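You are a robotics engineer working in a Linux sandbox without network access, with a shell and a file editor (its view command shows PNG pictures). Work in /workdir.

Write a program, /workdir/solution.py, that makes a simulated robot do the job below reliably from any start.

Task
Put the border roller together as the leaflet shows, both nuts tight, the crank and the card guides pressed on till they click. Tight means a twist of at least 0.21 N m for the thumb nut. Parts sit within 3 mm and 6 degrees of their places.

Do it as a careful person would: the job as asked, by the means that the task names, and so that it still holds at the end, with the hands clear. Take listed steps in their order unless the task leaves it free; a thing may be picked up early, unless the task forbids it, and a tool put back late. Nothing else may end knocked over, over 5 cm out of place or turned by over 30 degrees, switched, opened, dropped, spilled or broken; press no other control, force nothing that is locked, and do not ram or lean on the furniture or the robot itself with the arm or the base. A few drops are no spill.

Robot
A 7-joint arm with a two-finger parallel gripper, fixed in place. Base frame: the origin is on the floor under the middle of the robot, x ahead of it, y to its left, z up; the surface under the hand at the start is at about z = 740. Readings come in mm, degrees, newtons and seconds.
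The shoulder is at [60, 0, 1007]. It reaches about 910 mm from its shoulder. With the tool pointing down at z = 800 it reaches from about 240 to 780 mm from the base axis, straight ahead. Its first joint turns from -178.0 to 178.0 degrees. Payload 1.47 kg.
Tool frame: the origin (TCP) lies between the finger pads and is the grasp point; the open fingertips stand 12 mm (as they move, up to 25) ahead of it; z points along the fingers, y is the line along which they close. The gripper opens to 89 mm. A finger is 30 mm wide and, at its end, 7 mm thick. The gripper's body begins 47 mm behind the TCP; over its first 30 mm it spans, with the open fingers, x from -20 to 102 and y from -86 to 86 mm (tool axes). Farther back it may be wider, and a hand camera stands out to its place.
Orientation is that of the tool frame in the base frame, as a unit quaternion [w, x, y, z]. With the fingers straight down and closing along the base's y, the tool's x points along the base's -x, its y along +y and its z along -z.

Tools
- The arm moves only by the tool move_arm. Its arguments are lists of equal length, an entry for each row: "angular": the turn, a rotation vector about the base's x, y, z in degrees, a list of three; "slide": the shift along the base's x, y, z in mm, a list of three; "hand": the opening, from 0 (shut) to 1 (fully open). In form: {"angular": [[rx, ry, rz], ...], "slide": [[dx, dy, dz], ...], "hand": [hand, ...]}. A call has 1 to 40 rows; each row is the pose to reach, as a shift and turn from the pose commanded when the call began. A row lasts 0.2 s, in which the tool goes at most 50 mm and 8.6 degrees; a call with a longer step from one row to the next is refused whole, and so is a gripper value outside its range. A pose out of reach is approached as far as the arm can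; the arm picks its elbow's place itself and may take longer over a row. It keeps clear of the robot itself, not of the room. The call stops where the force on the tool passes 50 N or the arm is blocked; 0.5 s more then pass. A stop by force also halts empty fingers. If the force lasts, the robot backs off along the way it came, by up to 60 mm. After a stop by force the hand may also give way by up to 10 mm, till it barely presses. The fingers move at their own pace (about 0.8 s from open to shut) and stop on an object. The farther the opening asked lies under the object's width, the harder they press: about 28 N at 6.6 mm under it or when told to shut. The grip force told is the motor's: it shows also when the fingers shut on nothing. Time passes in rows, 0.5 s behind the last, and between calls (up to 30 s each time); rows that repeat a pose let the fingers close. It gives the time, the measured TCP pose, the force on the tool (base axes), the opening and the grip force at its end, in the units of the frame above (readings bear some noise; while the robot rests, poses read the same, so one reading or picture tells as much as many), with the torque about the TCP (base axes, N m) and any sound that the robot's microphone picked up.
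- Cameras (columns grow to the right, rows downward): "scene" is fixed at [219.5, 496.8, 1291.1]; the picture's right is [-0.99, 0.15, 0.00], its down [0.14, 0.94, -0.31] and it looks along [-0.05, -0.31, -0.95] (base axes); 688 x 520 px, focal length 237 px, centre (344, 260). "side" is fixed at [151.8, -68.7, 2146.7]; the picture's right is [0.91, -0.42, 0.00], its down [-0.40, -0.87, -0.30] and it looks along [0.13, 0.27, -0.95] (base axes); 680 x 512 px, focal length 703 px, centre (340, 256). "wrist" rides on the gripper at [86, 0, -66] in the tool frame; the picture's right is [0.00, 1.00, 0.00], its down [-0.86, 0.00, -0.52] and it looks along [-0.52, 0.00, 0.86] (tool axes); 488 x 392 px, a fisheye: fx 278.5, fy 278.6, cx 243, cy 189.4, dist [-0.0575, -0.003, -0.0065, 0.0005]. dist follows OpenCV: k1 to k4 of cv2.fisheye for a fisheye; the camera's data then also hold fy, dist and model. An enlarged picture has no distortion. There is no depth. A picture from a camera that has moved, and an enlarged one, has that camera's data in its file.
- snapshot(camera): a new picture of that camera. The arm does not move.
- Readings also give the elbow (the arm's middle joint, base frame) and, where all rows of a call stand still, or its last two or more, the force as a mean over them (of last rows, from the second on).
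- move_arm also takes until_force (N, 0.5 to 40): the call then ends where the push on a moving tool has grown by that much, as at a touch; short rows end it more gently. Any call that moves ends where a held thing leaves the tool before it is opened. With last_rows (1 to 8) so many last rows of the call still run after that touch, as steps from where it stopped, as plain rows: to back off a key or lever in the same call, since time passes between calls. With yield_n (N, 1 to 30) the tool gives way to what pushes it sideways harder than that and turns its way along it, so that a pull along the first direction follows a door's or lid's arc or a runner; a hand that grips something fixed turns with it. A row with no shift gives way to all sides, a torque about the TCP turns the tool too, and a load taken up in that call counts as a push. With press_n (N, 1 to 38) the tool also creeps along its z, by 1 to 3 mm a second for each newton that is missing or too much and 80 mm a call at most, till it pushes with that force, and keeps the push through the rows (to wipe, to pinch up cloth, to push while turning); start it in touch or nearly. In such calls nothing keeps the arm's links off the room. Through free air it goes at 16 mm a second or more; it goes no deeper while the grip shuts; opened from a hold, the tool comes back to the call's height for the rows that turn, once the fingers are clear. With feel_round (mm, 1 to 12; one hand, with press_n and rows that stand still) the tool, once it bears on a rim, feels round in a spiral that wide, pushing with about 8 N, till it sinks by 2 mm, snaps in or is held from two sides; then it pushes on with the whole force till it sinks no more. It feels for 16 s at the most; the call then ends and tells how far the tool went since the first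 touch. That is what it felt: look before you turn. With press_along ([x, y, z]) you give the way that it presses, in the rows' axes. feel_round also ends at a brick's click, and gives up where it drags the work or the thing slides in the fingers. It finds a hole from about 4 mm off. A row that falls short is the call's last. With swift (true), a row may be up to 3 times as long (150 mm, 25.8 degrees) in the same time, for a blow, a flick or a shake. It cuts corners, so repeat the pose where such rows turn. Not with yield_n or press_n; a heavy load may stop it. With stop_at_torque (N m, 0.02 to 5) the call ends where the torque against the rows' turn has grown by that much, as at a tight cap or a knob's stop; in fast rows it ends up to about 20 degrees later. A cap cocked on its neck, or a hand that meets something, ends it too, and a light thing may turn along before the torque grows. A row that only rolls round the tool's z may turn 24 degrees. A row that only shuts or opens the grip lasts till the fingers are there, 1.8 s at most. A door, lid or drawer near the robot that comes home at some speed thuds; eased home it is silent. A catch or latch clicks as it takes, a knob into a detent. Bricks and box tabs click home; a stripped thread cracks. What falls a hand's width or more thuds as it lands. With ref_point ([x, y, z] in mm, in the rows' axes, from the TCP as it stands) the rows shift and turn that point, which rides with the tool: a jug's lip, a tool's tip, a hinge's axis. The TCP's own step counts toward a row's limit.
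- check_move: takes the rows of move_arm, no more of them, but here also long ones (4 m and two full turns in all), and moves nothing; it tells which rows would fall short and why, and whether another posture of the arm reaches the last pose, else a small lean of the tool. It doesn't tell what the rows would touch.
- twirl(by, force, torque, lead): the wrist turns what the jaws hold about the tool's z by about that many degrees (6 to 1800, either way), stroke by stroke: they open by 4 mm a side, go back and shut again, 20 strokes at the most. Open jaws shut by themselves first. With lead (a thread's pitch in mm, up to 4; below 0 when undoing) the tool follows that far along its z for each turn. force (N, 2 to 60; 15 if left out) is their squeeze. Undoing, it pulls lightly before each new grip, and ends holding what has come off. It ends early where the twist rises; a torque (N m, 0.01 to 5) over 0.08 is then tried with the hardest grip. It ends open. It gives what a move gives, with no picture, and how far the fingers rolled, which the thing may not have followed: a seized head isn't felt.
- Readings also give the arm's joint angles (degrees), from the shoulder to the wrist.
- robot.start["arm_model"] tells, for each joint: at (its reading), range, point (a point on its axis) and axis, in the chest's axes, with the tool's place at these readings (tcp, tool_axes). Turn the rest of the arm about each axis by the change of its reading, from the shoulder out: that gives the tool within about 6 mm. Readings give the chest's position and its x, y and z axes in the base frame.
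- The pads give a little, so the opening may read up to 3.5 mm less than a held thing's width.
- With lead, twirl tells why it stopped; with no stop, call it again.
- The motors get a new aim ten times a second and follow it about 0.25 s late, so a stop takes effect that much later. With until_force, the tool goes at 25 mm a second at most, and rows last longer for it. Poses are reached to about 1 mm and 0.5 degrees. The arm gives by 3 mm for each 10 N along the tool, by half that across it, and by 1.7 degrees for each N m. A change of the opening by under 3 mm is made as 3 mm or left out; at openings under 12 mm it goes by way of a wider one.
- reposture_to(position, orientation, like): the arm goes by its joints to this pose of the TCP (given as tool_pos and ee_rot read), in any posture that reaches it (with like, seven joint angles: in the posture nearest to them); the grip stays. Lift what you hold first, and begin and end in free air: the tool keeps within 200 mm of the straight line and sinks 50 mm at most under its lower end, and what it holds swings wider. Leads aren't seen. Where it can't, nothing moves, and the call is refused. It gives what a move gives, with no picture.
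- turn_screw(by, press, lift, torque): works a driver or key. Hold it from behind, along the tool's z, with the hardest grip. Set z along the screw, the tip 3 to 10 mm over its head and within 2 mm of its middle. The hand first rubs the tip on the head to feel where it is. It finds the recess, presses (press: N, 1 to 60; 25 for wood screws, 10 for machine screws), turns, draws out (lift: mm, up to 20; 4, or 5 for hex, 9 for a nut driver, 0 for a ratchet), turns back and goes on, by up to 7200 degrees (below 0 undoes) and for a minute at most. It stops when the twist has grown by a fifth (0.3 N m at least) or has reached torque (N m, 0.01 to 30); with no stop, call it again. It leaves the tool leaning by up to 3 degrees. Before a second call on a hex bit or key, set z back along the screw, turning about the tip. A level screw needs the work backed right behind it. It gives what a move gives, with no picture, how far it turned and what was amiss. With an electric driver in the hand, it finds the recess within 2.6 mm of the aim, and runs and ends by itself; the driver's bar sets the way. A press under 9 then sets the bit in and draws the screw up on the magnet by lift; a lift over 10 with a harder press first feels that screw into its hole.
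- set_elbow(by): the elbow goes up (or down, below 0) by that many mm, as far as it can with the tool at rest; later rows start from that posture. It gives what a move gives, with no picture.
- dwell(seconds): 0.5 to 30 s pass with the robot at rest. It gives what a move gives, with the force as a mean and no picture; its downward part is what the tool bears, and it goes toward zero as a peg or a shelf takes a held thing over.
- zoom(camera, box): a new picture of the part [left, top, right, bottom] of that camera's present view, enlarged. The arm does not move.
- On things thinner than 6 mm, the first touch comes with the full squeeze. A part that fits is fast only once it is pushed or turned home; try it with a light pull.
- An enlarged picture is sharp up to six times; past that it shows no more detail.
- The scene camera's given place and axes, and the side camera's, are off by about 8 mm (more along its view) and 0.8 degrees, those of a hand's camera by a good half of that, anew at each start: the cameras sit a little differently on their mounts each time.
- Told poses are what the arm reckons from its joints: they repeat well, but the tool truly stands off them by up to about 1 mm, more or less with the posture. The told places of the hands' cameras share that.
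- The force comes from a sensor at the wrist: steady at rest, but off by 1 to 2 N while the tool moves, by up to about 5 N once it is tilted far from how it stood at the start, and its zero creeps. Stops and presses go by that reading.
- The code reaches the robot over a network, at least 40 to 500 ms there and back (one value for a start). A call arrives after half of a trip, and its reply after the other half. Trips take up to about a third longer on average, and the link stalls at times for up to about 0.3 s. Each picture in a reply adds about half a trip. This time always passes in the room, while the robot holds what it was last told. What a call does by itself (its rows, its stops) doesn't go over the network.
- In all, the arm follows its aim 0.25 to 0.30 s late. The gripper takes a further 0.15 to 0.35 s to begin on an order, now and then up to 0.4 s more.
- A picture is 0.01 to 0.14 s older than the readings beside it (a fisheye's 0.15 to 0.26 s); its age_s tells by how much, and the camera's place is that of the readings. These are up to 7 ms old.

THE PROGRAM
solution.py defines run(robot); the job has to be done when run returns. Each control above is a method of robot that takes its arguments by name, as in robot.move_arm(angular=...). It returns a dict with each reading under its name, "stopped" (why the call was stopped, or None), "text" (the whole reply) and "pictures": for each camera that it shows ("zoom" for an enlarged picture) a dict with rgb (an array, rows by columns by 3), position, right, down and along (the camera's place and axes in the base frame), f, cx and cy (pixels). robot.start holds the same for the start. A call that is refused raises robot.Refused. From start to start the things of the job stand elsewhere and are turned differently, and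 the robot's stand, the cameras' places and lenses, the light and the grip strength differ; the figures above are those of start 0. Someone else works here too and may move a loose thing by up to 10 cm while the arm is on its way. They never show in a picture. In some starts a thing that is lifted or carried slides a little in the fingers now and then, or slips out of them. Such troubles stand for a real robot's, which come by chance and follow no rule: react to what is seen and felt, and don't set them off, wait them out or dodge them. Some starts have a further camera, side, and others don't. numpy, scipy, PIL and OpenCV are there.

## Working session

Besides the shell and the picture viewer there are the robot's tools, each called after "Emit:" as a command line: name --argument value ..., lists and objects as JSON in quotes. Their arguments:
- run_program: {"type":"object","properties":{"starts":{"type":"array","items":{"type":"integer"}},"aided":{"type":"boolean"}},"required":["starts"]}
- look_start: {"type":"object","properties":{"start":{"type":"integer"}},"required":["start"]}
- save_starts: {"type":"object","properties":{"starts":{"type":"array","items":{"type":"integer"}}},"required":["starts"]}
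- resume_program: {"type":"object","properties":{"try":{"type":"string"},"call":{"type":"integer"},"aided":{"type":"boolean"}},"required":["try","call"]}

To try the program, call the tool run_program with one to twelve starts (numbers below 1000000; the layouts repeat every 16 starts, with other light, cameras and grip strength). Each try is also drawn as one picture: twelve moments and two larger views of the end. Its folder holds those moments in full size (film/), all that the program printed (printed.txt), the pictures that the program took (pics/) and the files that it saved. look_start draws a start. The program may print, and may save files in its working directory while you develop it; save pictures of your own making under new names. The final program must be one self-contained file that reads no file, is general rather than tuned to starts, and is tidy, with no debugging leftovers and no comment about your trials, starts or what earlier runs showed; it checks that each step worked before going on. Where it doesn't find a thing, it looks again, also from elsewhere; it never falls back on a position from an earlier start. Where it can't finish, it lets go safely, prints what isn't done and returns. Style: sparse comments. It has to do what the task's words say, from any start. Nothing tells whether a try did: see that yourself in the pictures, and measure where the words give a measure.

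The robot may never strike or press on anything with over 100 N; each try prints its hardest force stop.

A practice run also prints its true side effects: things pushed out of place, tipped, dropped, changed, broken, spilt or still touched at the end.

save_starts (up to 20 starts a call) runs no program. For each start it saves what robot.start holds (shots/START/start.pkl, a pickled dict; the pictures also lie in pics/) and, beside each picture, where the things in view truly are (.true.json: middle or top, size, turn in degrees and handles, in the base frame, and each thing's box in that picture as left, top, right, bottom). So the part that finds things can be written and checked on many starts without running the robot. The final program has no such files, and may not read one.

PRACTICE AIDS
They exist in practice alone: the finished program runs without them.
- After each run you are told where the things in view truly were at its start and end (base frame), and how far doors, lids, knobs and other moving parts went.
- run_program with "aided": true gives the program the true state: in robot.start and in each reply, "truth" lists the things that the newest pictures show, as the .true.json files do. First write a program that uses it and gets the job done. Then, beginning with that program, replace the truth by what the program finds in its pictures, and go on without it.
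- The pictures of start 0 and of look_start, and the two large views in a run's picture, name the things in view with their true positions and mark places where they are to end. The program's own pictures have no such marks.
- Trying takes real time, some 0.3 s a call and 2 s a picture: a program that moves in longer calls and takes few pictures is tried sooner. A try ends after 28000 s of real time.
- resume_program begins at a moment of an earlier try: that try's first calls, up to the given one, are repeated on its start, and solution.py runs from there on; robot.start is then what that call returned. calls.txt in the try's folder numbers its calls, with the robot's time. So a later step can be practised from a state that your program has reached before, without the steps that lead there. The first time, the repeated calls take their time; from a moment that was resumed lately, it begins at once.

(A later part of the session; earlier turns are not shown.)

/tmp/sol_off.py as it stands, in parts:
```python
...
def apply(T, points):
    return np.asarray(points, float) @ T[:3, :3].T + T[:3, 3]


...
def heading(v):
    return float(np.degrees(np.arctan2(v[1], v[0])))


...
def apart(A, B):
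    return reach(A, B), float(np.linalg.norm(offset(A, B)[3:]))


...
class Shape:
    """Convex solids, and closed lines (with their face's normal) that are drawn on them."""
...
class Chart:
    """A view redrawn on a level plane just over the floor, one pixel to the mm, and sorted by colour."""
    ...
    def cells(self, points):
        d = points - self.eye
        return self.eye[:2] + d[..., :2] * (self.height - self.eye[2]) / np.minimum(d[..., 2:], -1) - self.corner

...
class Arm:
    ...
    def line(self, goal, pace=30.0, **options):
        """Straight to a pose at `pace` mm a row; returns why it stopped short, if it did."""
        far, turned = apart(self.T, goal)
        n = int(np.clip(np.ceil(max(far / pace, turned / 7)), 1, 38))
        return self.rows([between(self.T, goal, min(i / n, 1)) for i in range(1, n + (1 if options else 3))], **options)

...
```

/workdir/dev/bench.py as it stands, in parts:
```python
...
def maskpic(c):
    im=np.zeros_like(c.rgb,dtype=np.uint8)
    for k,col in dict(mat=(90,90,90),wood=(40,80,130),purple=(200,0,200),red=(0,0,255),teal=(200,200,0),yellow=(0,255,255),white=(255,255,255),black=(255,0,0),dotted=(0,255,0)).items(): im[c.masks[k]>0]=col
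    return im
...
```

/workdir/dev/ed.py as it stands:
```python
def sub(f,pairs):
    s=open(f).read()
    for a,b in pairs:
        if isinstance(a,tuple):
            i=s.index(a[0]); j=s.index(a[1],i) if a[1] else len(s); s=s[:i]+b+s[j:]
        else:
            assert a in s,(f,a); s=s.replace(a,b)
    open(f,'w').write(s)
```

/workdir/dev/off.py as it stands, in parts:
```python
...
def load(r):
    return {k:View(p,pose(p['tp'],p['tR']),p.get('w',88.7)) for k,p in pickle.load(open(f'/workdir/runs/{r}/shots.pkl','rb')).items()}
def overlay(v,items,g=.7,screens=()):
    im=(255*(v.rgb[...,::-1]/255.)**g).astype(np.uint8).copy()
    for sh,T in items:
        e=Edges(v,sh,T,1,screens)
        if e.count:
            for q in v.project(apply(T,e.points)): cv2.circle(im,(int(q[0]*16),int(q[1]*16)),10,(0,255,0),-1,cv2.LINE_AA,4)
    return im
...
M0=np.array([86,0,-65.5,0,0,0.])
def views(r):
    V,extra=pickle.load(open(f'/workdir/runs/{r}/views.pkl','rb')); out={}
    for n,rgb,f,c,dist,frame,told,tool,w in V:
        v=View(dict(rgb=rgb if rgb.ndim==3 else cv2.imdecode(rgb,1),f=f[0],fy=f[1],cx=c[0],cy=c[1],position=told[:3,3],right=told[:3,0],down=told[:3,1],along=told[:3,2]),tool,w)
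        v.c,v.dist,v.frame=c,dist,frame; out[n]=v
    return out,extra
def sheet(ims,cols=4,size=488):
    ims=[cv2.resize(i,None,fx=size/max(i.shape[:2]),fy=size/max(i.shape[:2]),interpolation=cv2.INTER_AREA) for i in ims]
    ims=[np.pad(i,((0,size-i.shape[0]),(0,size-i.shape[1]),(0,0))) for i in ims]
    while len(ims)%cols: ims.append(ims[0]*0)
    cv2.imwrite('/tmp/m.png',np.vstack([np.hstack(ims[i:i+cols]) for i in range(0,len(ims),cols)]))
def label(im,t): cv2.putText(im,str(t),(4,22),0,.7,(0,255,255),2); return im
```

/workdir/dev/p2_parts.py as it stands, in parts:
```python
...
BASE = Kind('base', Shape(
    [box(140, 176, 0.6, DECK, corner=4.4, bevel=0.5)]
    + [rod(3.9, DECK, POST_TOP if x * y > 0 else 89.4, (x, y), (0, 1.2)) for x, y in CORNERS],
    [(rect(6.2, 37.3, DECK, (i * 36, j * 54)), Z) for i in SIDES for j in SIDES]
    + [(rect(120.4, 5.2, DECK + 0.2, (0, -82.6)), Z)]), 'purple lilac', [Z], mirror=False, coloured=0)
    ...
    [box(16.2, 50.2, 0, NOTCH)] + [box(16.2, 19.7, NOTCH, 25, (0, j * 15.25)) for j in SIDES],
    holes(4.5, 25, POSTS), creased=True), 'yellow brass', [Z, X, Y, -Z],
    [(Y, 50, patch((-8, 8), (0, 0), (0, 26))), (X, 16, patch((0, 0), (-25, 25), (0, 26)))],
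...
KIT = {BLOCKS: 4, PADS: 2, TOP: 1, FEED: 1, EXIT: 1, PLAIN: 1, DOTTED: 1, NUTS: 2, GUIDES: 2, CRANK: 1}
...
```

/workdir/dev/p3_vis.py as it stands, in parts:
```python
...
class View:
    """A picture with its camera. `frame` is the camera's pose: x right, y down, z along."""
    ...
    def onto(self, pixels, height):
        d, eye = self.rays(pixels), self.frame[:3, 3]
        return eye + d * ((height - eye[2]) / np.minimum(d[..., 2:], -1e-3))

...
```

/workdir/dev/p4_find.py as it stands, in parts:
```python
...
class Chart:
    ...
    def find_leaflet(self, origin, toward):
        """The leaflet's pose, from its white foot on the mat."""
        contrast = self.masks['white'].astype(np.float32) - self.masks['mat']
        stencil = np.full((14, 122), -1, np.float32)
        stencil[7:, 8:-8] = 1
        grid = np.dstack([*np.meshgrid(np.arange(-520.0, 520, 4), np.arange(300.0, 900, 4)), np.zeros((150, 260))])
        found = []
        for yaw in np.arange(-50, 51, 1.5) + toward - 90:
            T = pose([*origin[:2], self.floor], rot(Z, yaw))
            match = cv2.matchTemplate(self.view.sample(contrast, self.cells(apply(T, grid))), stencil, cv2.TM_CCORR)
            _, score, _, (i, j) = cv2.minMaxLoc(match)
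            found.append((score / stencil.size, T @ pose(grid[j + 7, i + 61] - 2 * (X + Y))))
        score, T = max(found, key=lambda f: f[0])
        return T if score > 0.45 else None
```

Emit:
run_program --starts '[1,6,7,8,9,10,11,13,15]'

```text
start 1: the program ran to its end; ended at 2274 s after 1170 calls; force stops 0; side effects: none; picture: runs/019_start1/film.png
truly, at the start (base frame, mm): roller base middle [376.0, 348.0, 798.0], turned -45.0 degrees; bearing block middle [271.0, 442.0, 759.0], turned -80.0 degrees; bearing block middle [140.0, 609.0, 759.0], turned 59.0 degrees; bearing block middle [67.0, 413.0, 759.0], turned -156.0 degrees; bearing block middle [190.0, 421.0, 759.0], turned -128.0 degrees; pressure pad middle [314.0, 168.0, 750.0], turned -69.0 degrees; pressure pad middle [492.0, 78.0, 750.0], turned 138.0 degrees; plain roller middle [520.0, 138.0, 766.0], turned 45.0 degrees; dotted roller middle [568.0, 175.0, 766.0], turned 45.0 degrees; feed table middle [253.0, 269.0, 766.0], turned 107.0 degrees; exit table middle [53.0, 552.0, 763.0], turned 135.0 degrees; top bridge middle [259.0, 606.0, 752.0], turned -28.0 degrees; card guide middle [611.0, 306.0, 753.0], turned 123.0 degrees; card guide middle [367.0, 467.0, 753.0], turned -69.0 degrees; thumb nut middle [465.0, 21.0, 755.0], turned 161.0 degrees; thumb nut middle [588.0, -19.0, 749.0], turned 74.0 degrees
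truly, at the end (base frame, mm): roller base middle [376.0, 348.0, 798.0], turned -45.0 degrees; bearing block middle [415.0, 310.0, 777.0], turned -45.0 degrees; bearing block middle [415.0, 310.0, 804.0], turned -45.0 degrees; bearing block middle [337.0, 387.0, 777.0], turned -45.0 degrees; bearing block middle [337.0, 387.0, 804.0], turned 135.0 degrees; pressure pad middle [415.0, 309.0, 821.0], turned 135.0 degrees; pressure pad middle [337.0, 387.0, 821.0], turned 135.0 degrees; plain roller middle [376.0, 349.0, 785.0], turned 45.0 degrees; dotted roller middle [370.0, 355.0, 811.0], turned -135.0 degrees; feed table middle [338.0, 310.0, 777.0], turned 135.0 degrees; exit table middle [414.0, 386.0, 777.0], turned -45.0 degrees; top bridge middle [376.0, 349.0, 831.0], turned 135.0 degrees; card guide middle [355.0, 293.0, 803.0], turned 44.0 degrees; card guide middle [321.0, 327.0, 803.0], turned 27.0 degrees; thumb nut middle [325.0, 375.0, 846.0], turned -101.0 degrees; thumb nut middle [427.0, 321.0, 846.0], turned 117.0 degrees
FAILED 15 Mishap('the crank did not click')

start 6: the program ran to its end; ended at 1257 s after 595 calls; force stops 0; side effects: none; picture: runs/019_start6/film.png
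truly, at the start (base frame, mm): roller base middle [408.0, -111.0, 798.0], turned -24.0 degrees; bearing block middle [348.0, 86.0, 759.0], turned -9.0 degrees; bearing block middle [435.0, 179.0, 759.0], turned 67.0 degrees; bearing block middle [274.0, 167.0, 759.0], turned -63.0 degrees; bearing block middle [347.0, 164.0, 759.0], turned -169.0 degrees; pressure pad middle [371.0, 21.0, 750.0], turned 95.0 degrees; pressure pad middle [425.0, -440.0, 750.0], turned -83.0 degrees; plain roller middle [392.0, -322.0, 766.0], turned 1.0 degrees; dotted roller middle [452.0, -330.0, 766.0], turned 1.0 degrees; feed table middle [436.0, 78.0, 766.0], turned -87.0 degrees; exit table middle [399.0, 283.0, 766.0], turned -21.0 degrees; top bridge middle [511.0, 169.0, 752.0], turned 84.0 degrees; card guide middle [582.0, -140.0, 753.0], turned 9.0 degrees; card guide middle [517.0, 38.0, 753.0], turned 17.0 degrees; thumb nut middle [307.0, -298.0, 755.0], turned -172.0 degrees; thumb nut middle [478.0, -465.0, 755.0], turned -90.0 degrees
truly, at the end (base frame, mm): roller base middle [408.0, -111.0, 798.0], turned -24.0 degrees; bearing block middle [358.0, -88.0, 777.0], turned 156.0 degrees; bearing block middle [358.0, -88.0, 804.0], turned 156.0 degrees; bearing block middle [459.0, -133.0, 777.0], turned 156.0 degrees; bearing block middle [458.0, -134.0, 804.0], turned 155.0 degrees; pressure pad middle [358.0, -88.0, 821.0], turned -24.0 degrees; pressure pad middle [458.0, -133.0, 821.0], turned -24.0 degrees; plain roller middle [409.0, -111.0, 785.0], turned -114.0 degrees; dotted roller middle [415.0, -114.0, 811.0], turned 66.0 degrees; feed table middle [386.0, -160.0, 777.0], turned 156.0 degrees; exit table middle [430.0, -62.0, 777.0], turned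 156.0 degrees; top bridge middle [408.0, -111.0, 831.0], turned -24.0 degrees; card guide middle [364.0, -150.0, 803.0], turned -35.0 degrees; card guide middle [408.0, -170.0, 803.0], turned -34.0 degrees; thumb nut middle [351.0, -104.0, 846.0], turned -67.0 degrees; thumb nut middle [465.0, -118.0, 846.0], turned 177.0 degrees
DONE

start 7: the program ran to its end; ended at 14692 s after 7753 calls; force stops 0; side effects: none; picture: runs/019_start7/film.png
truly, at the start (base frame, mm): roller base middle [434.0, 183.0, 798.0], turned 9.0 degrees; bearing block middle [270.0, 246.0, 759.0], turned -45.0 degrees; bearing block middle [388.0, 397.0, 759.0], turned 23.0 degrees; bearing block middle [244.0, 378.0, 759.0], turned -138.0 degrees; bearing block middle [129.0, 365.0, 759.0], turned -125.0 degrees; pressure pad middle [517.0, 39.0, 750.0], turned 84.0 degrees; pressure pad middle [771.0, 55.0, 750.0], turned 156.0 degrees; plain roller middle [615.0, 26.0, 766.0], turned 45.0 degrees; dotted roller middle [663.0, 63.0, 766.0], turned 45.0 degrees; feed table middle [333.0, 325.0, 766.0], turned -45.0 degrees; exit table middle [145.0, 457.0, 763.0], turned 7.0 degrees; top bridge middle [290.0, 517.0, 752.0], turned 65.0 degrees; card guide middle [686.0, 225.0, 753.0], turned -148.0 degrees; card guide middle [540.0, 273.0, 753.0], turned -3.0 degrees; thumb nut middle [614.0, -164.0, 755.0], turned 103.0 degrees; thumb nut middle [672.0, -122.0, 755.0], turned 123.0 degrees
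truly, at the end (base frame, mm): roller base middle [434.0, 183.0, 798.0], turned 9.0 degrees; bearing block middle [276.0, 248.0, 759.0], turned -51.0 degrees; bearing block middle [488.0, 192.0, 777.0], turned 9.0 degrees; bearing block middle [380.0, 173.0, 777.0], turned -170.0 degrees; bearing block middle [129.0, 365.0, 759.0], turned -125.0 degrees; pressure pad middle [517.0, 39.0, 750.0], turned 84.0 degrees; pressure pad middle [771.0, 55.0, 750.0], turned 156.0 degrees; plain roller middle [435.0, 182.0, 785.0], turned 100.0 degrees; dotted roller middle [663.0, 63.0, 766.0], turned 46.0 degrees; feed table middle [442.0, 130.0, 777.0], turned 10.0 degrees; exit table middle [425.0, 236.0, 777.0], turned 9.0 degrees; top bridge middle [290.0, 517.0, 752.0], turned 65.0 degrees; card guide middle [649.0, 291.0, 753.0], turned 102.0 degrees; card guide middle [419.0, 126.0, 803.0], turned 40.0 degrees; thumb nut middle [614.0, -164.0, 755.0], turned 103.0 degrees; thumb nut middle [672.0, -122.0, 755.0], turned 123.0 degrees
FAILED 6 Mishap('the card guide could not be taken')

start 8: the program ran to its end; ended at 1317 s after 656 calls; force stops 0; side effects: none; picture: runs/019_start8/film.png
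truly, at the start (base frame, mm): roller base middle [506.0, 274.0, 798.0], turned -43.0 degrees; bearing block middle [404.0, 160.0, 759.0], turned -43.0 degrees; bearing block middle [122.0, 393.0, 759.0], turned -61.0 degrees; bearing block middle [326.0, 564.0, 759.0], turned 72.0 degrees; bearing block middle [206.0, 305.0, 759.0], turned 44.0 degrees; pressure pad middle [555.0, 90.0, 750.0], turned 41.0 degrees; pressure pad middle [742.0, -25.0, 750.0], turned -167.0 degrees; plain roller middle [657.0, 70.0, 766.0], turned 47.0 degrees; dotted roller middle [705.0, 108.0, 766.0], turned 47.0 degrees; feed table middle [352.0, 228.0, 766.0], turned -32.0 degrees; exit table middle [227.0, 393.0, 766.0], turned 70.0 degrees; top bridge middle [397.0, 486.0, 752.0], turned -43.0 degrees; card guide middle [486.0, 145.0, 753.0], turned 110.0 degrees; card guide middle [399.0, 383.0, 753.0], turned 126.0 degrees; thumb nut middle [674.0, -93.0, 755.0], turned 72.0 degrees; thumb nut middle [823.0, 141.0, 755.0], turned 106.0 degrees
truly, at the end (base frame, mm): roller base middle [507.0, 274.0, 798.0], turned -43.0 degrees; bearing block middle [467.0, 311.0, 804.0], turned -43.0 degrees; bearing block middle [547.0, 237.0, 804.0], turned 137.0 degrees; bearing block middle [466.0, 312.0, 777.0], turned 137.0 degrees; bearing block middle [547.0, 237.0, 777.0], turned 137.0 degrees; pressure pad middle [467.0, 311.0, 821.0], turned -44.0 degrees; pressure pad middle [547.0, 236.0, 821.0], turned 138.0 degrees; plain roller middle [507.0, 275.0, 785.0], turned 47.0 degrees; dotted roller middle [513.0, 269.0, 811.0], turned -133.0 degrees; feed table middle [470.0, 235.0, 777.0], turned -43.0 degrees; exit table middle [544.0, 313.0, 777.0], turned 137.0 degrees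; top bridge middle [507.0, 274.0, 831.0], turned 137.0 degrees; card guide middle [487.0, 218.0, 803.0], turned 31.0 degrees; card guide middle [452.0, 251.0, 803.0], turned 29.0 degrees; thumb nut middle [558.0, 249.0, 846.0], turned -123.0 degrees; thumb nut middle [455.0, 299.0, 846.0], turned 126.0 degrees
DONE

start 9: the program ran to its end; ended at 259 s after 171 calls; force stops 8, the hardest at 50 N; side effects: none; picture: runs/019_start9/film.png
truly, at the start (base frame, mm): roller base middle [430.0, 327.0, 798.0], turned -46.0 degrees; bearing block middle [243.0, 286.0, 759.0], turned -98.0 degrees; bearing block middle [145.0, 448.0, 759.0], turned 111.0 degrees; bearing block middle [193.0, 612.0, 759.0], turned -89.0 degrees; bearing block middle [75.0, 431.0, 759.0], turned 70.0 degrees; pressure pad middle [402.0, 121.0, 750.0], turned -83.0 degrees; pressure pad middle [628.0, 8.0, 750.0], turned -152.0 degrees; plain roller middle [570.0, 115.0, 766.0], turned 44.0 degrees; dotted roller middle [619.0, 150.0, 766.0], turned 44.0 degrees; feed table middle [320.0, 222.0, 766.0], turned 137.0 degrees; exit table middle [128.0, 554.0, 763.0], turned 160.0 degrees; top bridge middle [255.0, 411.0, 752.0], turned -13.0 degrees; card guide middle [649.0, 318.0, 753.0], turned -49.0 degrees; card guide middle [640.0, 264.0, 753.0], turned 58.0 degrees; thumb nut middle [570.0, 37.0, 755.0], turned -2.0 degrees; thumb nut middle [743.0, 114.0, 755.0], turned 107.0 degrees
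truly, at the end (base frame, mm): roller base middle [430.0, 327.0, 798.0], turned -46.0 degrees; bearing block middle [243.0, 286.0, 759.0], turned -98.0 degrees; bearing block middle [145.0, 448.0, 759.0], turned 111.0 degrees; bearing block middle [193.0, 612.0, 759.0], turned -89.0 degrees; bearing block middle [75.0, 431.0, 759.0], turned 70.0 degrees; pressure pad middle [402.0, 121.0, 750.0], turned -83.0 degrees; pressure pad middle [628.0, 8.0, 750.0], turned -152.0 degrees; plain roller middle [570.0, 115.0, 766.0], turned 44.0 degrees; dotted roller middle [619.0, 150.0, 766.0], turned 44.0 degrees; feed table middle [320.0, 222.0, 766.0], turned 137.0 degrees; exit table middle [128.0, 554.0, 763.0], turned 160.0 degrees; top bridge middle [255.0, 411.0, 752.0], turned -13.0 degrees; card guide middle [650.0, 318.0, 753.0], turned -1.0 degrees; card guide middle [641.0, 265.0, 753.0], turned 13.0 degrees; thumb nut middle [570.0, 37.0, 755.0], turned -2.0 degrees; thumb nut middle [743.0, 114.0, 755.0], turned 107.0 degrees
FAILED 0 Mishap('the arm was stopped on its way (the force on the tool passed its limit at 50 N (the readings

start 10: the program ran to its end; ended at 1482 s after 693 calls; force stops 0; side effects: none; picture: runs/019_start10/film.png
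truly, at the start (base frame, mm): roller base middle [451.0, 383.0, 798.0], turned -46.0 degrees; bearing block middle [407.0, 243.0, 759.0], turned -166.0 degrees; bearing block middle [164.0, 434.0, 759.0], turned -28.0 degrees; bearing block middle [220.0, 666.0, 759.0], turned -20.0 degrees; bearing block middle [115.0, 538.0, 759.0], turned 32.0 degrees; pressure pad middle [290.0, 349.0, 750.0], turned -151.0 degrees; pressure pad middle [655.0, 13.0, 747.0], turned -48.0 degrees; plain roller middle [593.0, 172.0, 766.0], turned 44.0 degrees; dotted roller middle [642.0, 208.0, 766.0], turned 44.0 degrees; feed table middle [343.0, 465.0, 766.0], turned 76.0 degrees; exit table middle [298.0, 545.0, 766.0], turned -125.0 degrees; top bridge middle [369.0, 697.0, 752.0], turned -63.0 degrees; card guide middle [543.0, 333.0, 753.0], turned 142.0 degrees; card guide middle [459.0, 525.0, 753.0], turned -61.0 degrees; thumb nut middle [579.0, 1.0, 755.0], turned -46.0 degrees; thumb nut middle [754.0, 222.0, 755.0], turned -50.0 degrees
truly, at the end (base frame, mm): roller base middle [452.0, 383.0, 798.0], turned -46.0 degrees; bearing block middle [414.0, 422.0, 804.0], turned 134.0 degrees; bearing block middle [413.0, 423.0, 777.0], turned 134.0 degrees; bearing block middle [490.0, 344.0, 777.0], turned 134.0 degrees; bearing block middle [490.0, 344.0, 804.0], turned -46.0 degrees; pressure pad middle [413.0, 422.0, 821.0], turned 134.0 degrees; pressure pad middle [490.0, 344.0, 821.0], turned 134.0 degrees; plain roller middle [452.0, 384.0, 785.0], turned -136.0 degrees; dotted roller middle [458.0, 378.0, 811.0], turned 44.0 degrees; feed table middle [413.0, 346.0, 777.0], turned 134.0 degrees; exit table middle [490.0, 420.0, 777.0], turned 134.0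 degrees; top bridge middle [452.0, 383.0, 831.0], turned 134.0 degrees; card guide middle [430.0, 329.0, 803.0], turned 22.0 degrees; card guide middle [396.0, 363.0, 803.0], turned 24.0 degrees; thumb nut middle [502.0, 356.0, 846.0], turned 17.0 degrees; thumb nut middle [401.0, 411.0, 846.0], turned -10.0 degrees
DONE

start 11: the program ran to its end; ended at 1536 s after 643 calls; force stops 0; side effects: none; picture: runs/019_start11/film.png
truly, at the start (base frame, mm): roller base middle [437.0, 256.0, 798.0], turned 139.0 degrees; bearing block middle [423.0, 401.0, 759.0], turned 166.0 degrees; bearing block middle [162.0, 555.0, 759.0], turned 120.0 degrees; bearing block middle [123.0, 472.0, 759.0], turned -4.0 degrees; bearing block middle [292.0, 466.0, 759.0], turned 128.0 degrees; pressure pad middle [516.0, 185.0, 750.0], turned 153.0 degrees; pressure pad middle [761.0, 174.0, 750.0], turned 60.0 degrees; plain roller middle [585.0, 111.0, 766.0], turned 45.0 degrees; dotted roller middle [633.0, 147.0, 766.0], turned 45.0 degrees; feed table middle [336.0, 356.0, 766.0], turned 20.0 degrees; exit table middle [239.0, 502.0, 766.0], turned 72.0 degrees; top bridge middle [340.0, 537.0, 752.0], turned -45.0 degrees; card guide middle [330.0, 438.0, 753.0], turned 28.0 degrees; card guide middle [555.0, 311.0, 753.0], turned -132.0 degrees; thumb nut middle [653.0, 14.0, 755.0], turned 160.0 degrees; thumb nut middle [536.0, -26.0, 755.0], turned 132.0 degrees
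truly, at the end (base frame, mm): roller base middle [436.0, 255.0, 798.0], turned 140.0 degrees; bearing block middle [394.0, 291.0, 777.0], turned -40.0 degrees; bearing block middle [394.0, 291.0, 804.0], turned -40.0 degrees; bearing block middle [478.0, 221.0, 804.0], turned -40.0 degrees; bearing block middle [478.0, 220.0, 777.0], turned -40.0 degrees; pressure pad middle [394.0, 291.0, 821.0], turned 140.0 degrees; pressure pad middle [478.0, 220.0, 821.0], turned -40.0 degrees; plain roller middle [437.0, 256.0, 785.0], turned 50.0 degrees; dotted roller middle [430.0, 260.0, 811.0], turned -130.0 degrees; feed table middle [471.0, 297.0, 777.0], turned 140.0 degrees; exit table middle [401.0, 214.0, 777.0], turned -40.0 degrees; top bridge middle [436.0, 255.0, 831.0], turned -41.0 degrees; card guide middle [489.0, 281.0, 803.0], turned 51.0 degrees; card guide middle [453.0, 312.0, 803.0], turned 36.0 degrees; thumb nut middle [489.0, 233.0, 846.0], turned -33.0 degrees; thumb nut middle [383.0, 278.0, 846.0], turned 60.0 degrees
DONE

start 13: the program ran to its end; ended at 2921 s after 1472 calls; force stops 0; side effects: none; picture: runs/019_start13/film.png
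truly, at the start (base frame, mm): roller base middle [457.0, -111.0, 798.0], turned -90.0 degrees; bearing block middle [328.0, -219.0, 759.0], turned 123.0 degrees; bearing block middle [372.0, 62.0, 759.0], turned 42.0 degrees; bearing block middle [335.0, 274.0, 758.0], turned -47.0 degrees; bearing block middle [270.0, 165.0, 759.0], turned 14.0 degrees; pressure pad middle [583.0, -237.0, 750.0], turned 149.0 degrees; pressure pad middle [398.0, -488.0, 750.0], turned 160.0 degrees; plain roller middle [411.0, -361.0, 766.0], turned 0.0 degrees; dotted roller middle [471.0, -370.0, 766.0], turned 0.0 degrees; feed table middle [282.0, -32.0, 766.0], turned 98.0 degrees; exit table middle [447.0, 172.0, 766.0], turned 100.0 degrees; top bridge middle [629.0, 130.0, 752.0], turned 3.0 degrees; card guide middle [516.0, -292.0, 753.0], turned 135.0 degrees; card guide middle [524.0, 18.0, 753.0], turned -34.0 degrees; thumb nut middle [298.0, -444.0, 755.0], turned -137.0 degrees; thumb nut middle [503.0, -483.0, 755.0], turned -119.0 degrees
truly, at the end (base frame, mm): roller base middle [457.0, -111.0, 798.0], turned -90.0 degrees; bearing block middle [458.0, -57.0, 804.0], turned 90.0 degrees; bearing block middle [458.0, -56.0, 777.0], turned -90.0 degrees; bearing block middle [457.0, -166.0, 804.0], turned 90.0 degrees; bearing block middle [458.0, -167.0, 777.0], turned 90.0 degrees; pressure pad middle [458.0, -56.0, 821.0], turned -90.0 degrees; pressure pad middle [519.0, -122.0, 801.0], turned 168.0 degrees; plain roller middle [458.0, -111.0, 785.0], turned 0.0 degrees; dotted roller middle [458.0, -120.0, 811.0], turned 0.0 degrees; feed table middle [404.0, -112.0, 777.0], turned 90.0 degrees; exit table middle [511.0, -112.0, 777.0], turned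 -90.0 degrees; top bridge middle [629.0, 130.0, 752.0], turned 3.0 degrees; card guide middle [403.0, -136.0, 803.0], turned -158.0 degrees; card guide middle [404.0, -88.0, 803.0], turned -17.0 degrees; thumb nut middle [298.0, -444.0, 755.0], turned -137.0 degrees; thumb nut middle [503.0, -483.0, 755.0], turned -119.0 degrees
FAILED 11 Mishap('no pressure pad is to be seen')

start 15: the program ran to its end; ended at 1961 s after 1027 calls; force stops 0; side effects: none; picture: runs/019_start15/film.png
truly, at the start (base frame, mm): roller base middle [513.0, 298.0, 798.0], turned -80.0 degrees; bearing block middle [593.0, 540.0, 759.0], turned -116.0 degrees; bearing block middle [307.0, 516.0, 759.0], turned 31.0 degrees; bearing block middle [187.0, 550.0, 758.0], turned 161.0 degrees; bearing block middle [366.0, 635.0, 759.0], turned -59.0 degrees; pressure pad middle [703.0, 329.0, 750.0], turned -60.0 degrees; pressure pad middle [656.0, -11.0, 750.0], turned -176.0 degrees; plain roller middle [689.0, 144.0, 766.0], turned 42.0 degrees; dotted roller middle [739.0, 179.0, 766.0], turned 42.0 degrees; feed table middle [436.0, 477.0, 766.0], turned 102.0 degrees; exit table middle [236.0, 689.0, 760.0], turned -144.0 degrees; top bridge middle [462.0, 580.0, 752.0], turned -48.0 degrees; card guide middle [654.0, 340.0, 753.0], turned 172.0 degrees; card guide middle [396.0, 385.0, 753.0], turned 17.0 degrees; thumb nut middle [814.0, 84.0, 755.0], turned 78.0 degrees; thumb nut middle [749.0, 42.0, 755.0], turned 54.0 degrees
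truly, at the end (base frame, mm): roller base middle [513.0, 298.0, 798.0], turned -80.0 degrees; bearing block middle [504.0, 353.0, 777.0], turned -80.0 degrees; bearing block middle [293.0, 488.0, 759.0], turned 30.0 degrees; bearing block middle [186.0, 550.0, 757.0], turned 160.0 degrees; bearing block middle [523.0, 244.0, 777.0], turned 100.0 degrees; pressure pad middle [703.0, 329.0, 750.0], turned -60.0 degrees; pressure pad middle [656.0, -11.0, 750.0], turned -176.0 degrees; plain roller middle [514.0, 298.0, 785.0], turned -170.0 degrees; dotted roller middle [739.0, 179.0, 766.0], turned 42.0 degrees; feed table middle [460.0, 288.0, 777.0], turned 100.0 degrees; exit table middle [386.0, 472.0, 787.0], turned 60.0 degrees; top bridge middle [462.0, 580.0, 752.0], turned -48.0 degrees; card guide middle [654.0, 341.0, 753.0], turned 86.0 degrees; card guide middle [396.0, 386.0, 753.0], turned 102.0 degrees; thumb nut middle [814.0, 84.0, 755.0], turned 78.0 degrees; thumb nut middle [749.0, 42.0, 755.0], turned 54.0 degrees
FAILED 4 Mishap('no exit table is to be seen')
```

```bash
cd /workdir/runs; F='MISHAP|STOP|HEARD|moved|no gr|touched|REFUSED'; for s in 6 8 10 11; do echo == $s; grep -E "$F" 019_start$s/log.txt | cut -c1-150 | head -8; done; echo == 1;  grep -E "$F" 019_start1/log.txt | cut -c1-130 | head -8; grep -A32 "STEP 15" 019_start1/log.txt | cut -c1-200; echo == 9; head -12 019_start9/log.txt | cut -c1-260
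```

```text
== 6
== 8
   69 MISHAP the bearing block sits badly in the fingers 13 ['mount', 'seat', 'line_up']
   95 MISHAP the bearing block sits badly in the fingers 13 ['mount', 'seat', 'line_up']
   352 STOP move_arm stopped in row 6: the held thing left the tool; the commanded pose is now the measured one [403.8, 161.6, 965.9] 32.9
   352 MISHAP the part slipped out of the fingers 27 ['mount', 'bring', 'travel', 'go', 'line', 'rows', 'call']
== 10
   67 MISHAP the bearing block sits badly in the fingers 13 ['mount', 'seat', 'line_up']
== 11
   97 MISHAP the bearing block sits badly in the fingers 13 ['mount', 'seat', 'line_up']
   124 MISHAP the bearing block sits badly in the fingers 13 ['mount', 'seat', 'line_up']
   152 MISHAP the bearing block sits badly in the fingers 13 ['mount', 'seat', 'line_up']
== 1
   63 MISHAP the bearing block sits badly in the fingers 13 ['mount', 'seat', 'line_up']
   90 MISHAP the bearing block sits badly in the fingers 13 ['mount', 'seat', 'line_up']
   603 no grasp
   706 no grasp
   1064 STOP move_arm stopped in row 3: the held thing left the tool; the commanded pose is now the measured one [449.1, 301.8, 90
   1064 MISHAP the arm was stopped (stopped in row 3: the held thing left the tool; the commanded pose is now the measured one) 16
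   1079 MISHAP the crank did not click 10 ['fasten', 'press']
   1094 MISHAP the crank did not click 10 ['fasten', 'press']
STEP 15 crank 1031 166
   1037 examine crank [0.87, 0.58] (0, 6.339233390082296e-05) [636.15 256.49 755.08]
   1042 take True lean 0 0.97 [-0.5  -0.1   1.19  0.09  0.44  0.08] [635.74 256.82 756.09]
   1046 gripped 58.0 [-0.18 -0.32  0.01 -0.39 -0.05 -0.03]
   1051 held [-0.13 -0.01 -0.34 -0.02 -0.12  0.16] 0.93 [ 0.15  0.06 -0.63 -0.21 -0.02  0.11]
   1052 base 0.9 [-0.15 -1.19  0.   -0.    0.   -0.06]
   1053 play 0.62 [-0.85  0.17  0.02 -0.   -0.01  0.1 ]
   1056 hover 0 [-0.   -0.36  0.62  0.24 -0.08 -0.12]
   1057 seat -0.61 [ 3.3 -2.9 -1. ] []
   1062 sits None 0.72 0.69 [ 0.74 -0.45 -0.46] 90.09
   1064 STOP move_arm stopped in row 3: the held thing left the tool; the commanded pose is now the measured one [449.1, 301.8, 904.7] 0.0
   1064 MISHAP the arm was stopped (stopped in row 3: the held thing left the tool; the commanded pose is now the measured one) 16 ['fasten', 'press', 'travel', 'go']
   1069 base 0.66 [-0.02  0.66  0.    0.   -0.   -0.12]
   1072 sits 140 0.73 0.42 [ 0.   -0.58 -0.65] 90.48
   1077 press -7.88 []
   1079 MISHAP the crank did not click 10 ['fasten', 'press']
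   1084 base 0.72 [-0.22 -0.04  0.01  0.   -0.   -0.05]
   1087 sits 140 0.73 0.27 [0.   0.43 0.55] 88.96
   1092 press -7.88 []
   1094 MISHAP the crank did not click 10 ['fasten', 'press']
   1099 base 0.75 [ 0.12 -0.11  0.03  0.   -0.    0.03]
   1102 sits 140 0.7 0.4 [ 0.   -0.12 -0.26] 90.47
   1107 press -7.5 []
   1109 MISHAP the crank did not click 10 ['fasten', 'press']
   1114 base 0.76 [ 0.32  0.13  0.03  0.   -0.    0.03]
   1117 sits 140 0.72 0.42 [-0.29  0.15  0.87] 73.03
   1122 press -8.38 []
   1124 MISHAP the crank did not click 10 ['fasten', 'press']
   1129 base 0.71 [-0.16  0.11  0.    0.   -0.    0.01]
   1132 sits 140 0.71 0.25 [ 0.   -0.59  0.16] 90.95
   1137 press -7.73 []
   1139 MISHAP the crank did not click 10 ['fasten', 'press']
   1144 base 0.71 [-0.24 -0.18  0.01  0.   -0.   -0.04]
== 9
   25 cal [0.85, 0.84, 0.93, 0.82, 0.89, 0.72] [ 85.34  -6.29 -69.49  -0.18   0.05   0.04] [430.38 327.5  745.86] 0.16
   50 cal [ 85.4   -6.21 -69.78  -0.2    0.05   0.1 ] [430.37 327.46 746.32] -46.71 15.59
   50 beari: | press: 0.73/0 0.44/0 | top b: | feed : 0.35/0 | exit : | plain: 0.72/0 | dotte: 0.53/0 | thumb: 0.88/0 0.30/2 | card : 0.77/0 | crank: 0.65/0
STEP 0 bearing block 50 16
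   60 STOP reposture_to the force on the tool passed its limit at 50 N (the readings are from after the stop); the commanded pose is now the measured one [556.5, -436.3, 1018.6] 88.8
   60 MISHAP the arm was stopped on its way (the force on the tool passed its limit at 50 N (the readings are from after the stop); the commanded pose is now the measured one) 24 ['mount', 'fetch', 'next_thing', 'survey', 'overlook', 'travel', 'swing_to']
   64 base 0.75 [-0.48 -0.08  0.04 -0.    0.01  0.02]
   79 STOP reposture_to the force on the tool passed its limit at 50 N (the readings are from after the stop); the commanded pose is now the measured one [557.5, -434.9, 1018.2] 88.8
   79 MISHAP the arm was stopped on its way (the force on the tool passed its limit at 50 N (the readings are from after the stop); the commanded pose is now the measured one) 24 ['mount', 'fetch', 'next_thing', 'survey', 'overlook', 'travel', 'swing_to']
   83 base 0.73 [-0.02  0.14  0.03  0.    0.01  0.01]
   98 STOP reposture_to the force on the tool passed its limit at 50 N (the readings are from after the stop); the commanded pose is now the measured one [557.3, -435.2, 1017.9] 88.8
   98 MISHAP the arm was stopped on its way (the force on the tool passed its limit at 50 N (the readings are from after the stop); the commanded pose is now the measured one) 24 ['mount', 'fetch', 'next_thing', 'survey', 'overlook', 'travel', 'swing_to']
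```

```bash
cd /workdir/runs; sed -n 4,14p 019_start1/log.txt | cut -c1-170; grep -B7 -m2 "sits badly" 019_start11/log.txt | cut -c1-170; cat /tmp/n.py; python3 - <<'E'
import pickle,numpy as np
for s in (1,7,9,10,11):
    st=pickle.load(open(f'/workdir/runs/019_start{s}/state0.pkl','rb')); L=st['leaflet']; print(s,L[:3,3].round(),np.degrees(np.arctan2(L[1,1],L[0,1])).round(1))
E
```

```text
STEP 0 bearing block 44 26
   48 examine bearing block [0.95, 0.95] (0, 1.782731711219369e-05) [ 67.98 413.32 758.63]
   53 take True lean 0 0.96 [-1.03 -0.05  1.72 -0.37 -0.03  0.23] [ 67.02 412.93 760.34]
   57 gripped 50.0 [-0.11  0.08 -0.23  0.02 -0.12 -0.18]
   62 held [-0.2  -0.19 -0.08  0.02 -0.06 -0.19] 0.81 [-1.11 -0.35  0.68  0.02  3.73 -0.23]
   63 base 0.59 [ 0.15  0.19  0.07  0.    0.   -0.26]
   63 MISHAP the bearing block sits badly in the fingers 13 ['mount', 'seat', 'line_up']
   68 base 0.89 [-0.45 -0.5   0.03  0.    0.    0.27]
   71 held [-0.35  0.24 -0.01 -0.01  0.06 -0.02] 0.83 [-0.44  0.24  0.09 -0.04  0.13 -0.06]
   73 laid 1.49
   78 examine bearing block [0.93, 0.93] (0, 0.0001374787671777535) [180.3  484.86 758.63]
   73 sits None 0.99 0.7 [ 0.44 -0.12  0.87] 0.28
STEP 1 bearing block 73 26
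   79 examine bearing block [0.97, 0.97] (0, 4.527416020825774e-05) [423.24 400.88 758.12]
   84 take True lean 0 0.94 [ 1.05  0.36  1.69  0.24 -0.17  0.11] [422.18 400.82 759.81]
   91 gripped 50.0 [ 0.16 -0.15  0.5  -0.34 -0.04 -0.07]
   96 held [ 0.07 -0.08  0.46  0.    0.23  0.04] 0.81 [-1.11  0.08  1.59  0.07  4.28  0.06]
   97 base 0.9 [-0.56  0.36 -0.02 -0.   -0.    0.09]
   97 MISHAP the bearing block sits badly in the fingers 13 ['mount', 'seat', 'line_up']
--
   105 held [-0.37 -0.03  0.08  0.01 -0.13 -0.14] 0.97 [ 0.73 -0.27 -0.9   0.06 -4.25 -0.07]
   107 laid 0.81
   112 examine bearing block [0.99, 0.99] (0, 7.895444612317627e-05) [557.48  40.56 758.13]
   115 take True lean 0 0.76 [ 0.62 -0.04  0.   -0.    0.    0.  ] [556.86  40.6  758.13]
   118 gripped 50.0 [-0.04 -0.1   0.08 -0.23 -0.   -0.09]
   123 held [ 0.32  0.1  -0.95  0.    0.17  0.05] 0.83 [-0.34  0.2  -0.46  0.05  4.01  0.09]
   124 base 0.9 [-0.19  0.6   0.01 -0.   -0.    0.05]
   124 MISHAP the bearing block sits badly in the fingers 13 ['mount', 'seat', 'line_up']
import sys; sys.path.insert(0,'/workdir/dev')
from off import *
r=sys.argv[1]; V,ex=views(r); N=pickle.load(open(f'/workdir/runs/{r}/notes.pkl','rb')); K={k.name:k for k in [*KIT,BASE]}
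ims=[]
for n in map(int,sys.argv[2:]):
    items=[(K[a].shape,T) for a,ns,T,tag in N if n in ns]
    ims.append(label(overlay(V[n],items),n))
sheet(ims,min(4,len(ims)),440)
1 [519. 461. 746.] 45.6
7 [614. 347. 746.] 46.0
9 [ 651. -206.  746.] -0.8
10 [593. 499. 746.] 44.2
11 [584. 435. 746.] 45.3
```

```bash
cd /workdir/dev; rm -f /tmp/m.png; cat > /tmp/d.py <<'E'
import sys; sys.path.insert(0,'/workdir/dev')
from off import *
ims=[]
for r,ns in (('019_start1',[62]),('019_start11',[96,105]),('019_start9',[4])):
    V,ex=views(r); N=pickle.load(open(f'/workdir/runs/{r}/notes.pkl','rb')); K={k.name:k for k in [*KIT,BASE]}
    for n in ns:
        if n not in V: n=min(V)
        ims.append(label(overlay(V[n],[(K[a].shape,T) for a,q,T,tag in N if n in q]),n))
sheet(ims,4,440)
E
python3 /tmp/d.py; grep -m1 -n cal ../runs/019_start9/log.txt;
```

```text
1:   25 cal [0.85, 0.84, 0.93, 0.82, 0.89, 0.72] [ 85.34  -6.29 -69.49  -0.18   0.05   0.04] [430.38 327.5  745.86] 0.16
```

View /tmp/m.png

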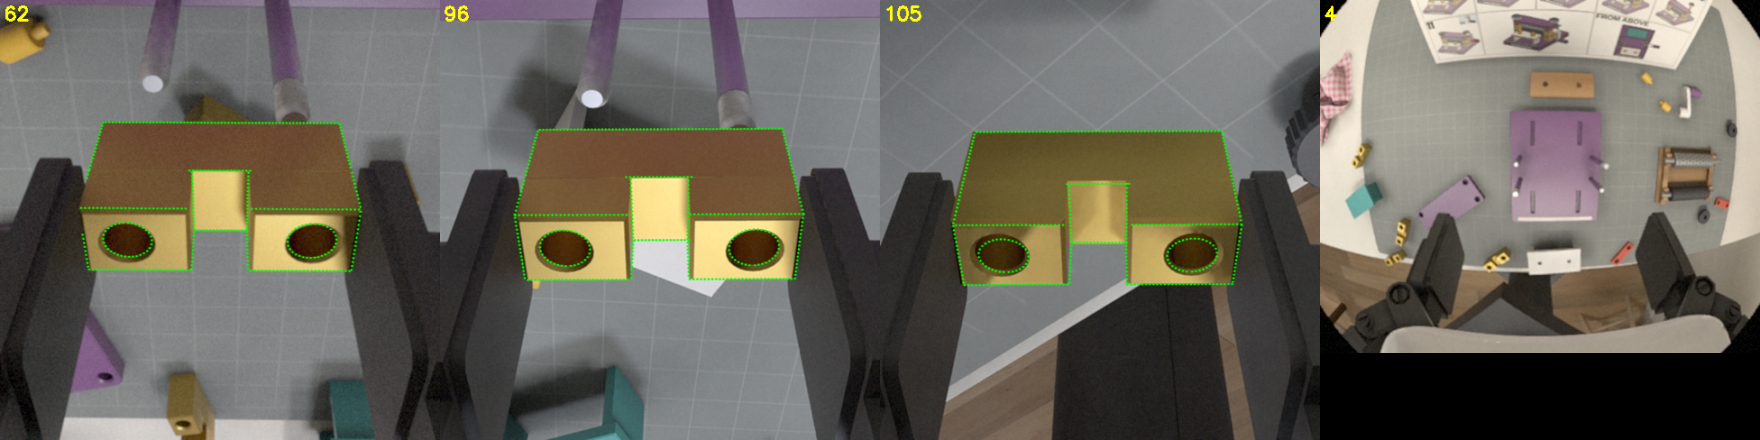

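```bash
cd /workdir/dev; sed -i "s/holes(4.5, 25, POSTS), creased=True)/holes(4.5, 25, POSTS))/" p2_parts.py; rm -f /tmp/m.png; cat > /tmp/d.py <<'E'
import sys; sys.path.insert(0,'/workdir/dev')
from bench import *
ims=[]
for r in ['019_start9','019_start13','019_start15','019_start6']:
    V,ex=views(r); v=V[min(V)]; c=Chart(v,746)
    a=(255*(c.rgb[...,::-1]/255)**.7).astype(np.uint8).copy(); m=maskpic(c)
    q=c.cells(apply(ex[1],[[-211,0,0],[211,0,0]])).astype(int); cv2.line(m,q[0],q[1],(0,0,255),3)
    ims+=[a,m]
sheet(ims,4,400)
E
python3 /tmp/d.py
```

```text
(no output)
```

View /tmp/m.png

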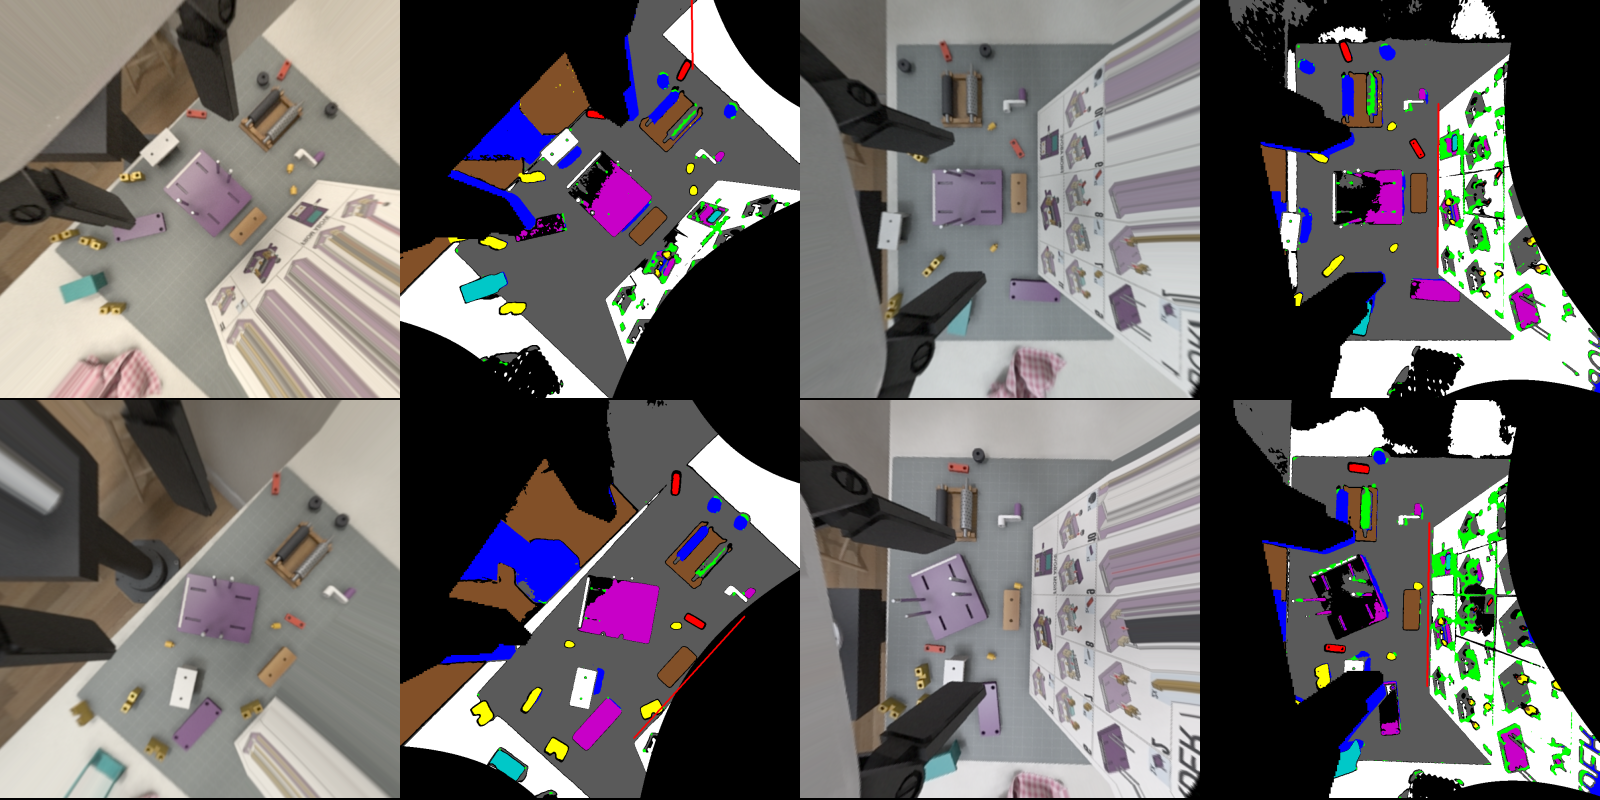

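```bash
cd /workdir/dev; python3 - <<'E'
from ed import sub
sub('p4_find.py',[("contrast = self.masks['white'].astype(np.float32) - self.masks['mat']\n","contrast = np.pad((self.masks['white'].astype(np.float32) - self.masks['mat'])[1:-1, 1:-1], 1)\n"),
("        score, T = max(found, key=lambda f: f[0])\n","        self.found = found\n        score, T = max(found, key=lambda f: f[0])\n")])
E
cat > /tmp/d.py <<'E'
import sys; sys.path.insert(0,'/workdir/dev')
from bench import *
for r in ['019_start%d'%i for i in (1,6,8,9,10,11,13,15)]+['018_start%d'%i for i in (2,3,4,5,6)]:
    V,ex=views(r); out=r
    for n in [n for n in sorted(V)[:3] if V[n].dist is not None]:
        v=V[n]; c=Chart(v,746); sh=np.array([60,0,1007.]); to=heading(v.onto(v.c,746)-sh)
        T=c.find_leaflet(sh,to); s,B=max(c.found,key=lambda f:f[0])
        out+=' | %d %.2f %s %.0f other %.2f'%(n,s,B[:2,3].round(),heading(B[:,1]),max(f[0] for f in c.found if apart(f[1],B)[1]>15))
    print(out)
E
python3 /tmp/d.py; sed -i '/self.found = found/d' p4_find.py; cd ../runs; grep -A14 "STEP 6 " 019_start7/log.txt | cut -c1-150; grep -E 'MISHAP|STOP|HEARD|moved|no gr|touched|REFUSED' 019_start7/log.txt | cut -c1-100 | head -24
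```

```text
019_start1 | 4 0.71 [520. 459.] 45 other 0.41
019_start6 | 4 0.68 [624. -95.] 1 other 0.39
019_start8 | 5 0.69 [649. 394.] 47 other 0.45
019_start9 | 4 0.61 [574. 443.] 43 other 0.38
019_start10 | 4 0.73 [606. 498.] 45 other 0.38
019_start11 | 4 0.67 [569. 443.] 45 other 0.39
019_start13 | 4 0.66 [ 636. -135.] 1 other 0.34
019_start15 | 4 0.44 [676. 495.] 37 other 0.36 | 7 0.60 [678. 507.] 43 other 0.31
018_start2 | 4 0.67 [545. 480.] 47 other 0.36
018_start3 | 6 0.72 [551. 492.] 42 other 0.36
018_start4 | 4 0.81 [663. 446.] 42 other 0.31
018_start5 | 4 0.59 [623. 422.] 46 other 0.40
018_start6 | 4 0.69 [624. -98.] 1 other 0.39 | 7 0.65 [623. -73.] 1 other 0.38 | 11 0.76 [624. -68.] 2 other 0.53
STEP 6 card guide 255 41
   259 examine card guide [1.0, 1.0] (0, 2.4148365394514667e-06) [685.39 224.94 752.74]
   263 moved? 0.0 [ 0.    0.41 -0.09  0.13 -0.   -0.  ]
   268 examine card guide [0.2] (0, 0.0) [686.82 227.72 752.74]
   273 examine card guide [0.96, 0.96] (0, 2.774435956405637e-05) [647.58 291.17 752.74]
   278 take False lean 5 0.99 [ 0.01 -0.1   1.35  1.11  0.01  0.  ] [648.85 291.65 752.75]
   282 touched 5.51
   290 examine card guide [0.98, 0.98] (0, 2.1361409804484527e-05) [647.88 291.09 752.74]
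   294 take False lean 40 1.0 [ 0.01  0.03 -0.13 -0.11  0.   -0.  ] [647.76 291.03 752.75]
   295 touched 6.25
   302 examine card guide [0.99, 0.99] (0, 2.3240841514971226e-05) [647.92 291.23 752.74]
   307 take False lean 0 0.99 [ 0.01 -0.2   0.62 -0.52  0.02  0.  ] [648.48 291.51 752.75]
   310 touched 5.88
   318 examine card guide [0.99, 0.99] (0, 2.5197173281906035e-05) [647.49 291.43 752.74]
   323 take False lean 10 1.0 [0.01 0.63 0.73 0.32 0.   0.  ] [648.33 291.   752.75]
   263 moved? 0.0 [ 0.    0.41 -0.09  0.13 -0.   -0.  ]
   282 touched 5.51
   295 touched 6.25
   310 touched 5.88
   326 touched 8.74
   381 touched 1.95
   435 moved? 0.32 [-1.74  0.92  3.89 -1.62 -0.   -0.72]
   447 moved? 0.39 [-1.51  3.    3.38 -1.08 -0.   -0.48]
   457 moved? 0.02 [-0.01 -0.    0.02 -0.    0.   -0.  ]
   471 no grip 0.0
   482 no grip 16.4
   484 MISHAP the card guide could not be taken 10 ['mount', 'fetch']
   586 touched 5.45
   678 no grasp
   764 no grasp
   850 no grasp
   941 touched 2.85
   1032 no grasp
   1118 no grasp
   1203 no grasp
   1288 no grasp
   1373 no grasp
   1459 no grasp
   1545 no grasp
```

```bash
cd /workdir/dev; rm -f /tmp/m.png; cat > /tmp/d.py <<'E'
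import sys; sys.path.insert(0,'/workdir/dev')
from bench import *
r='019_start7'; V,ex=views(r); st=pickle.load(open(f'/workdir/runs/{r}/state6.pkl','rb'))
cl=[(Shape(c),np.eye(4)) for c in st['clutter']]; print([np.array(c[0]).round()[4:] for c in st['clutter']])
ns=[259,273,278,min(n for n in V if n>282)]
ims=[label(overlay(V[n],cl),n) for n in ns]
sheet(ims,4,400)
E
python3 /tmp/d.py
```

```text
bash:  4371 Killed                     python3 /tmp/d.py
```

View /tmp/m.png

```text
The path /tmp/m.png does not exist. Please provide a valid path.
```

```bash
cd /workdir/dev; python3 - <<'E'
from ed import sub
sub('off.py',[(("def views(r):","def sheet"),'''class Lazy(dict):
    def __getitem__(s,n):
        n,rgb,f,c,dist,frame,told,tool,w=dict.__getitem__(s,n)
        v=View(dict(rgb=rgb if rgb.ndim==3 else cv2.imdecode(rgb,1),f=f[0],fy=f[1],cx=c[0],cy=c[1],position=told[:3,3],right=told[:3,0],down=told[:3,1],along=told[:3,2]),tool,w)
        v.c,v.dist,v.frame,v.n=c,dist,frame,n; return v
def views(r):
    V,extra=pickle.load(open(f'/workdir/runs/{r}/views.pkl','rb'))
    return Lazy({t[0]:t for t in V}),extra
''')])
E
python3 /tmp/d.py; du -sh ../runs/019_start7; df -h /workdir | tail -1
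```

```text
[array([[ 30., 267., 774.],
       [112., 229., 774.],
       [149., 309., 774.],
       [ 67., 347., 774.]]), array([[516., 340., 761.],
       [588., 269., 761.],
       [617., 299., 761.],
       [545., 369., 761.]]), array([[581., 112., 761.],
       [600.,  75., 761.],
       [652., 102., 761.],
       [633., 138., 761.]]), array([[557.,  60., 774.],
       [651., -34., 774.],
       [721.,  36., 774.],
       [627., 130., 774.]]), array([[554.,  59., 774.],
       [649., -34., 774.],
       [719.,  38., 774.],
       [624., 131., 774.]]), array([[514., 351., 761.],
       [538., 291., 761.],
       [562., 300., 761.],
       [538., 361., 761.]]), array([[236., 176., 761.],
       [236., 130., 761.],
       [275., 130., 761.],
       [275., 176., 761.]]), array([[552.,  60., 774.],
       [602.,  11., 774.],
       [673.,  84., 774.],
       [622., 133., 774.]])]
1.3G	../runs/019_start7
/dev/vda        252G  5.3G   76G   7% /
```

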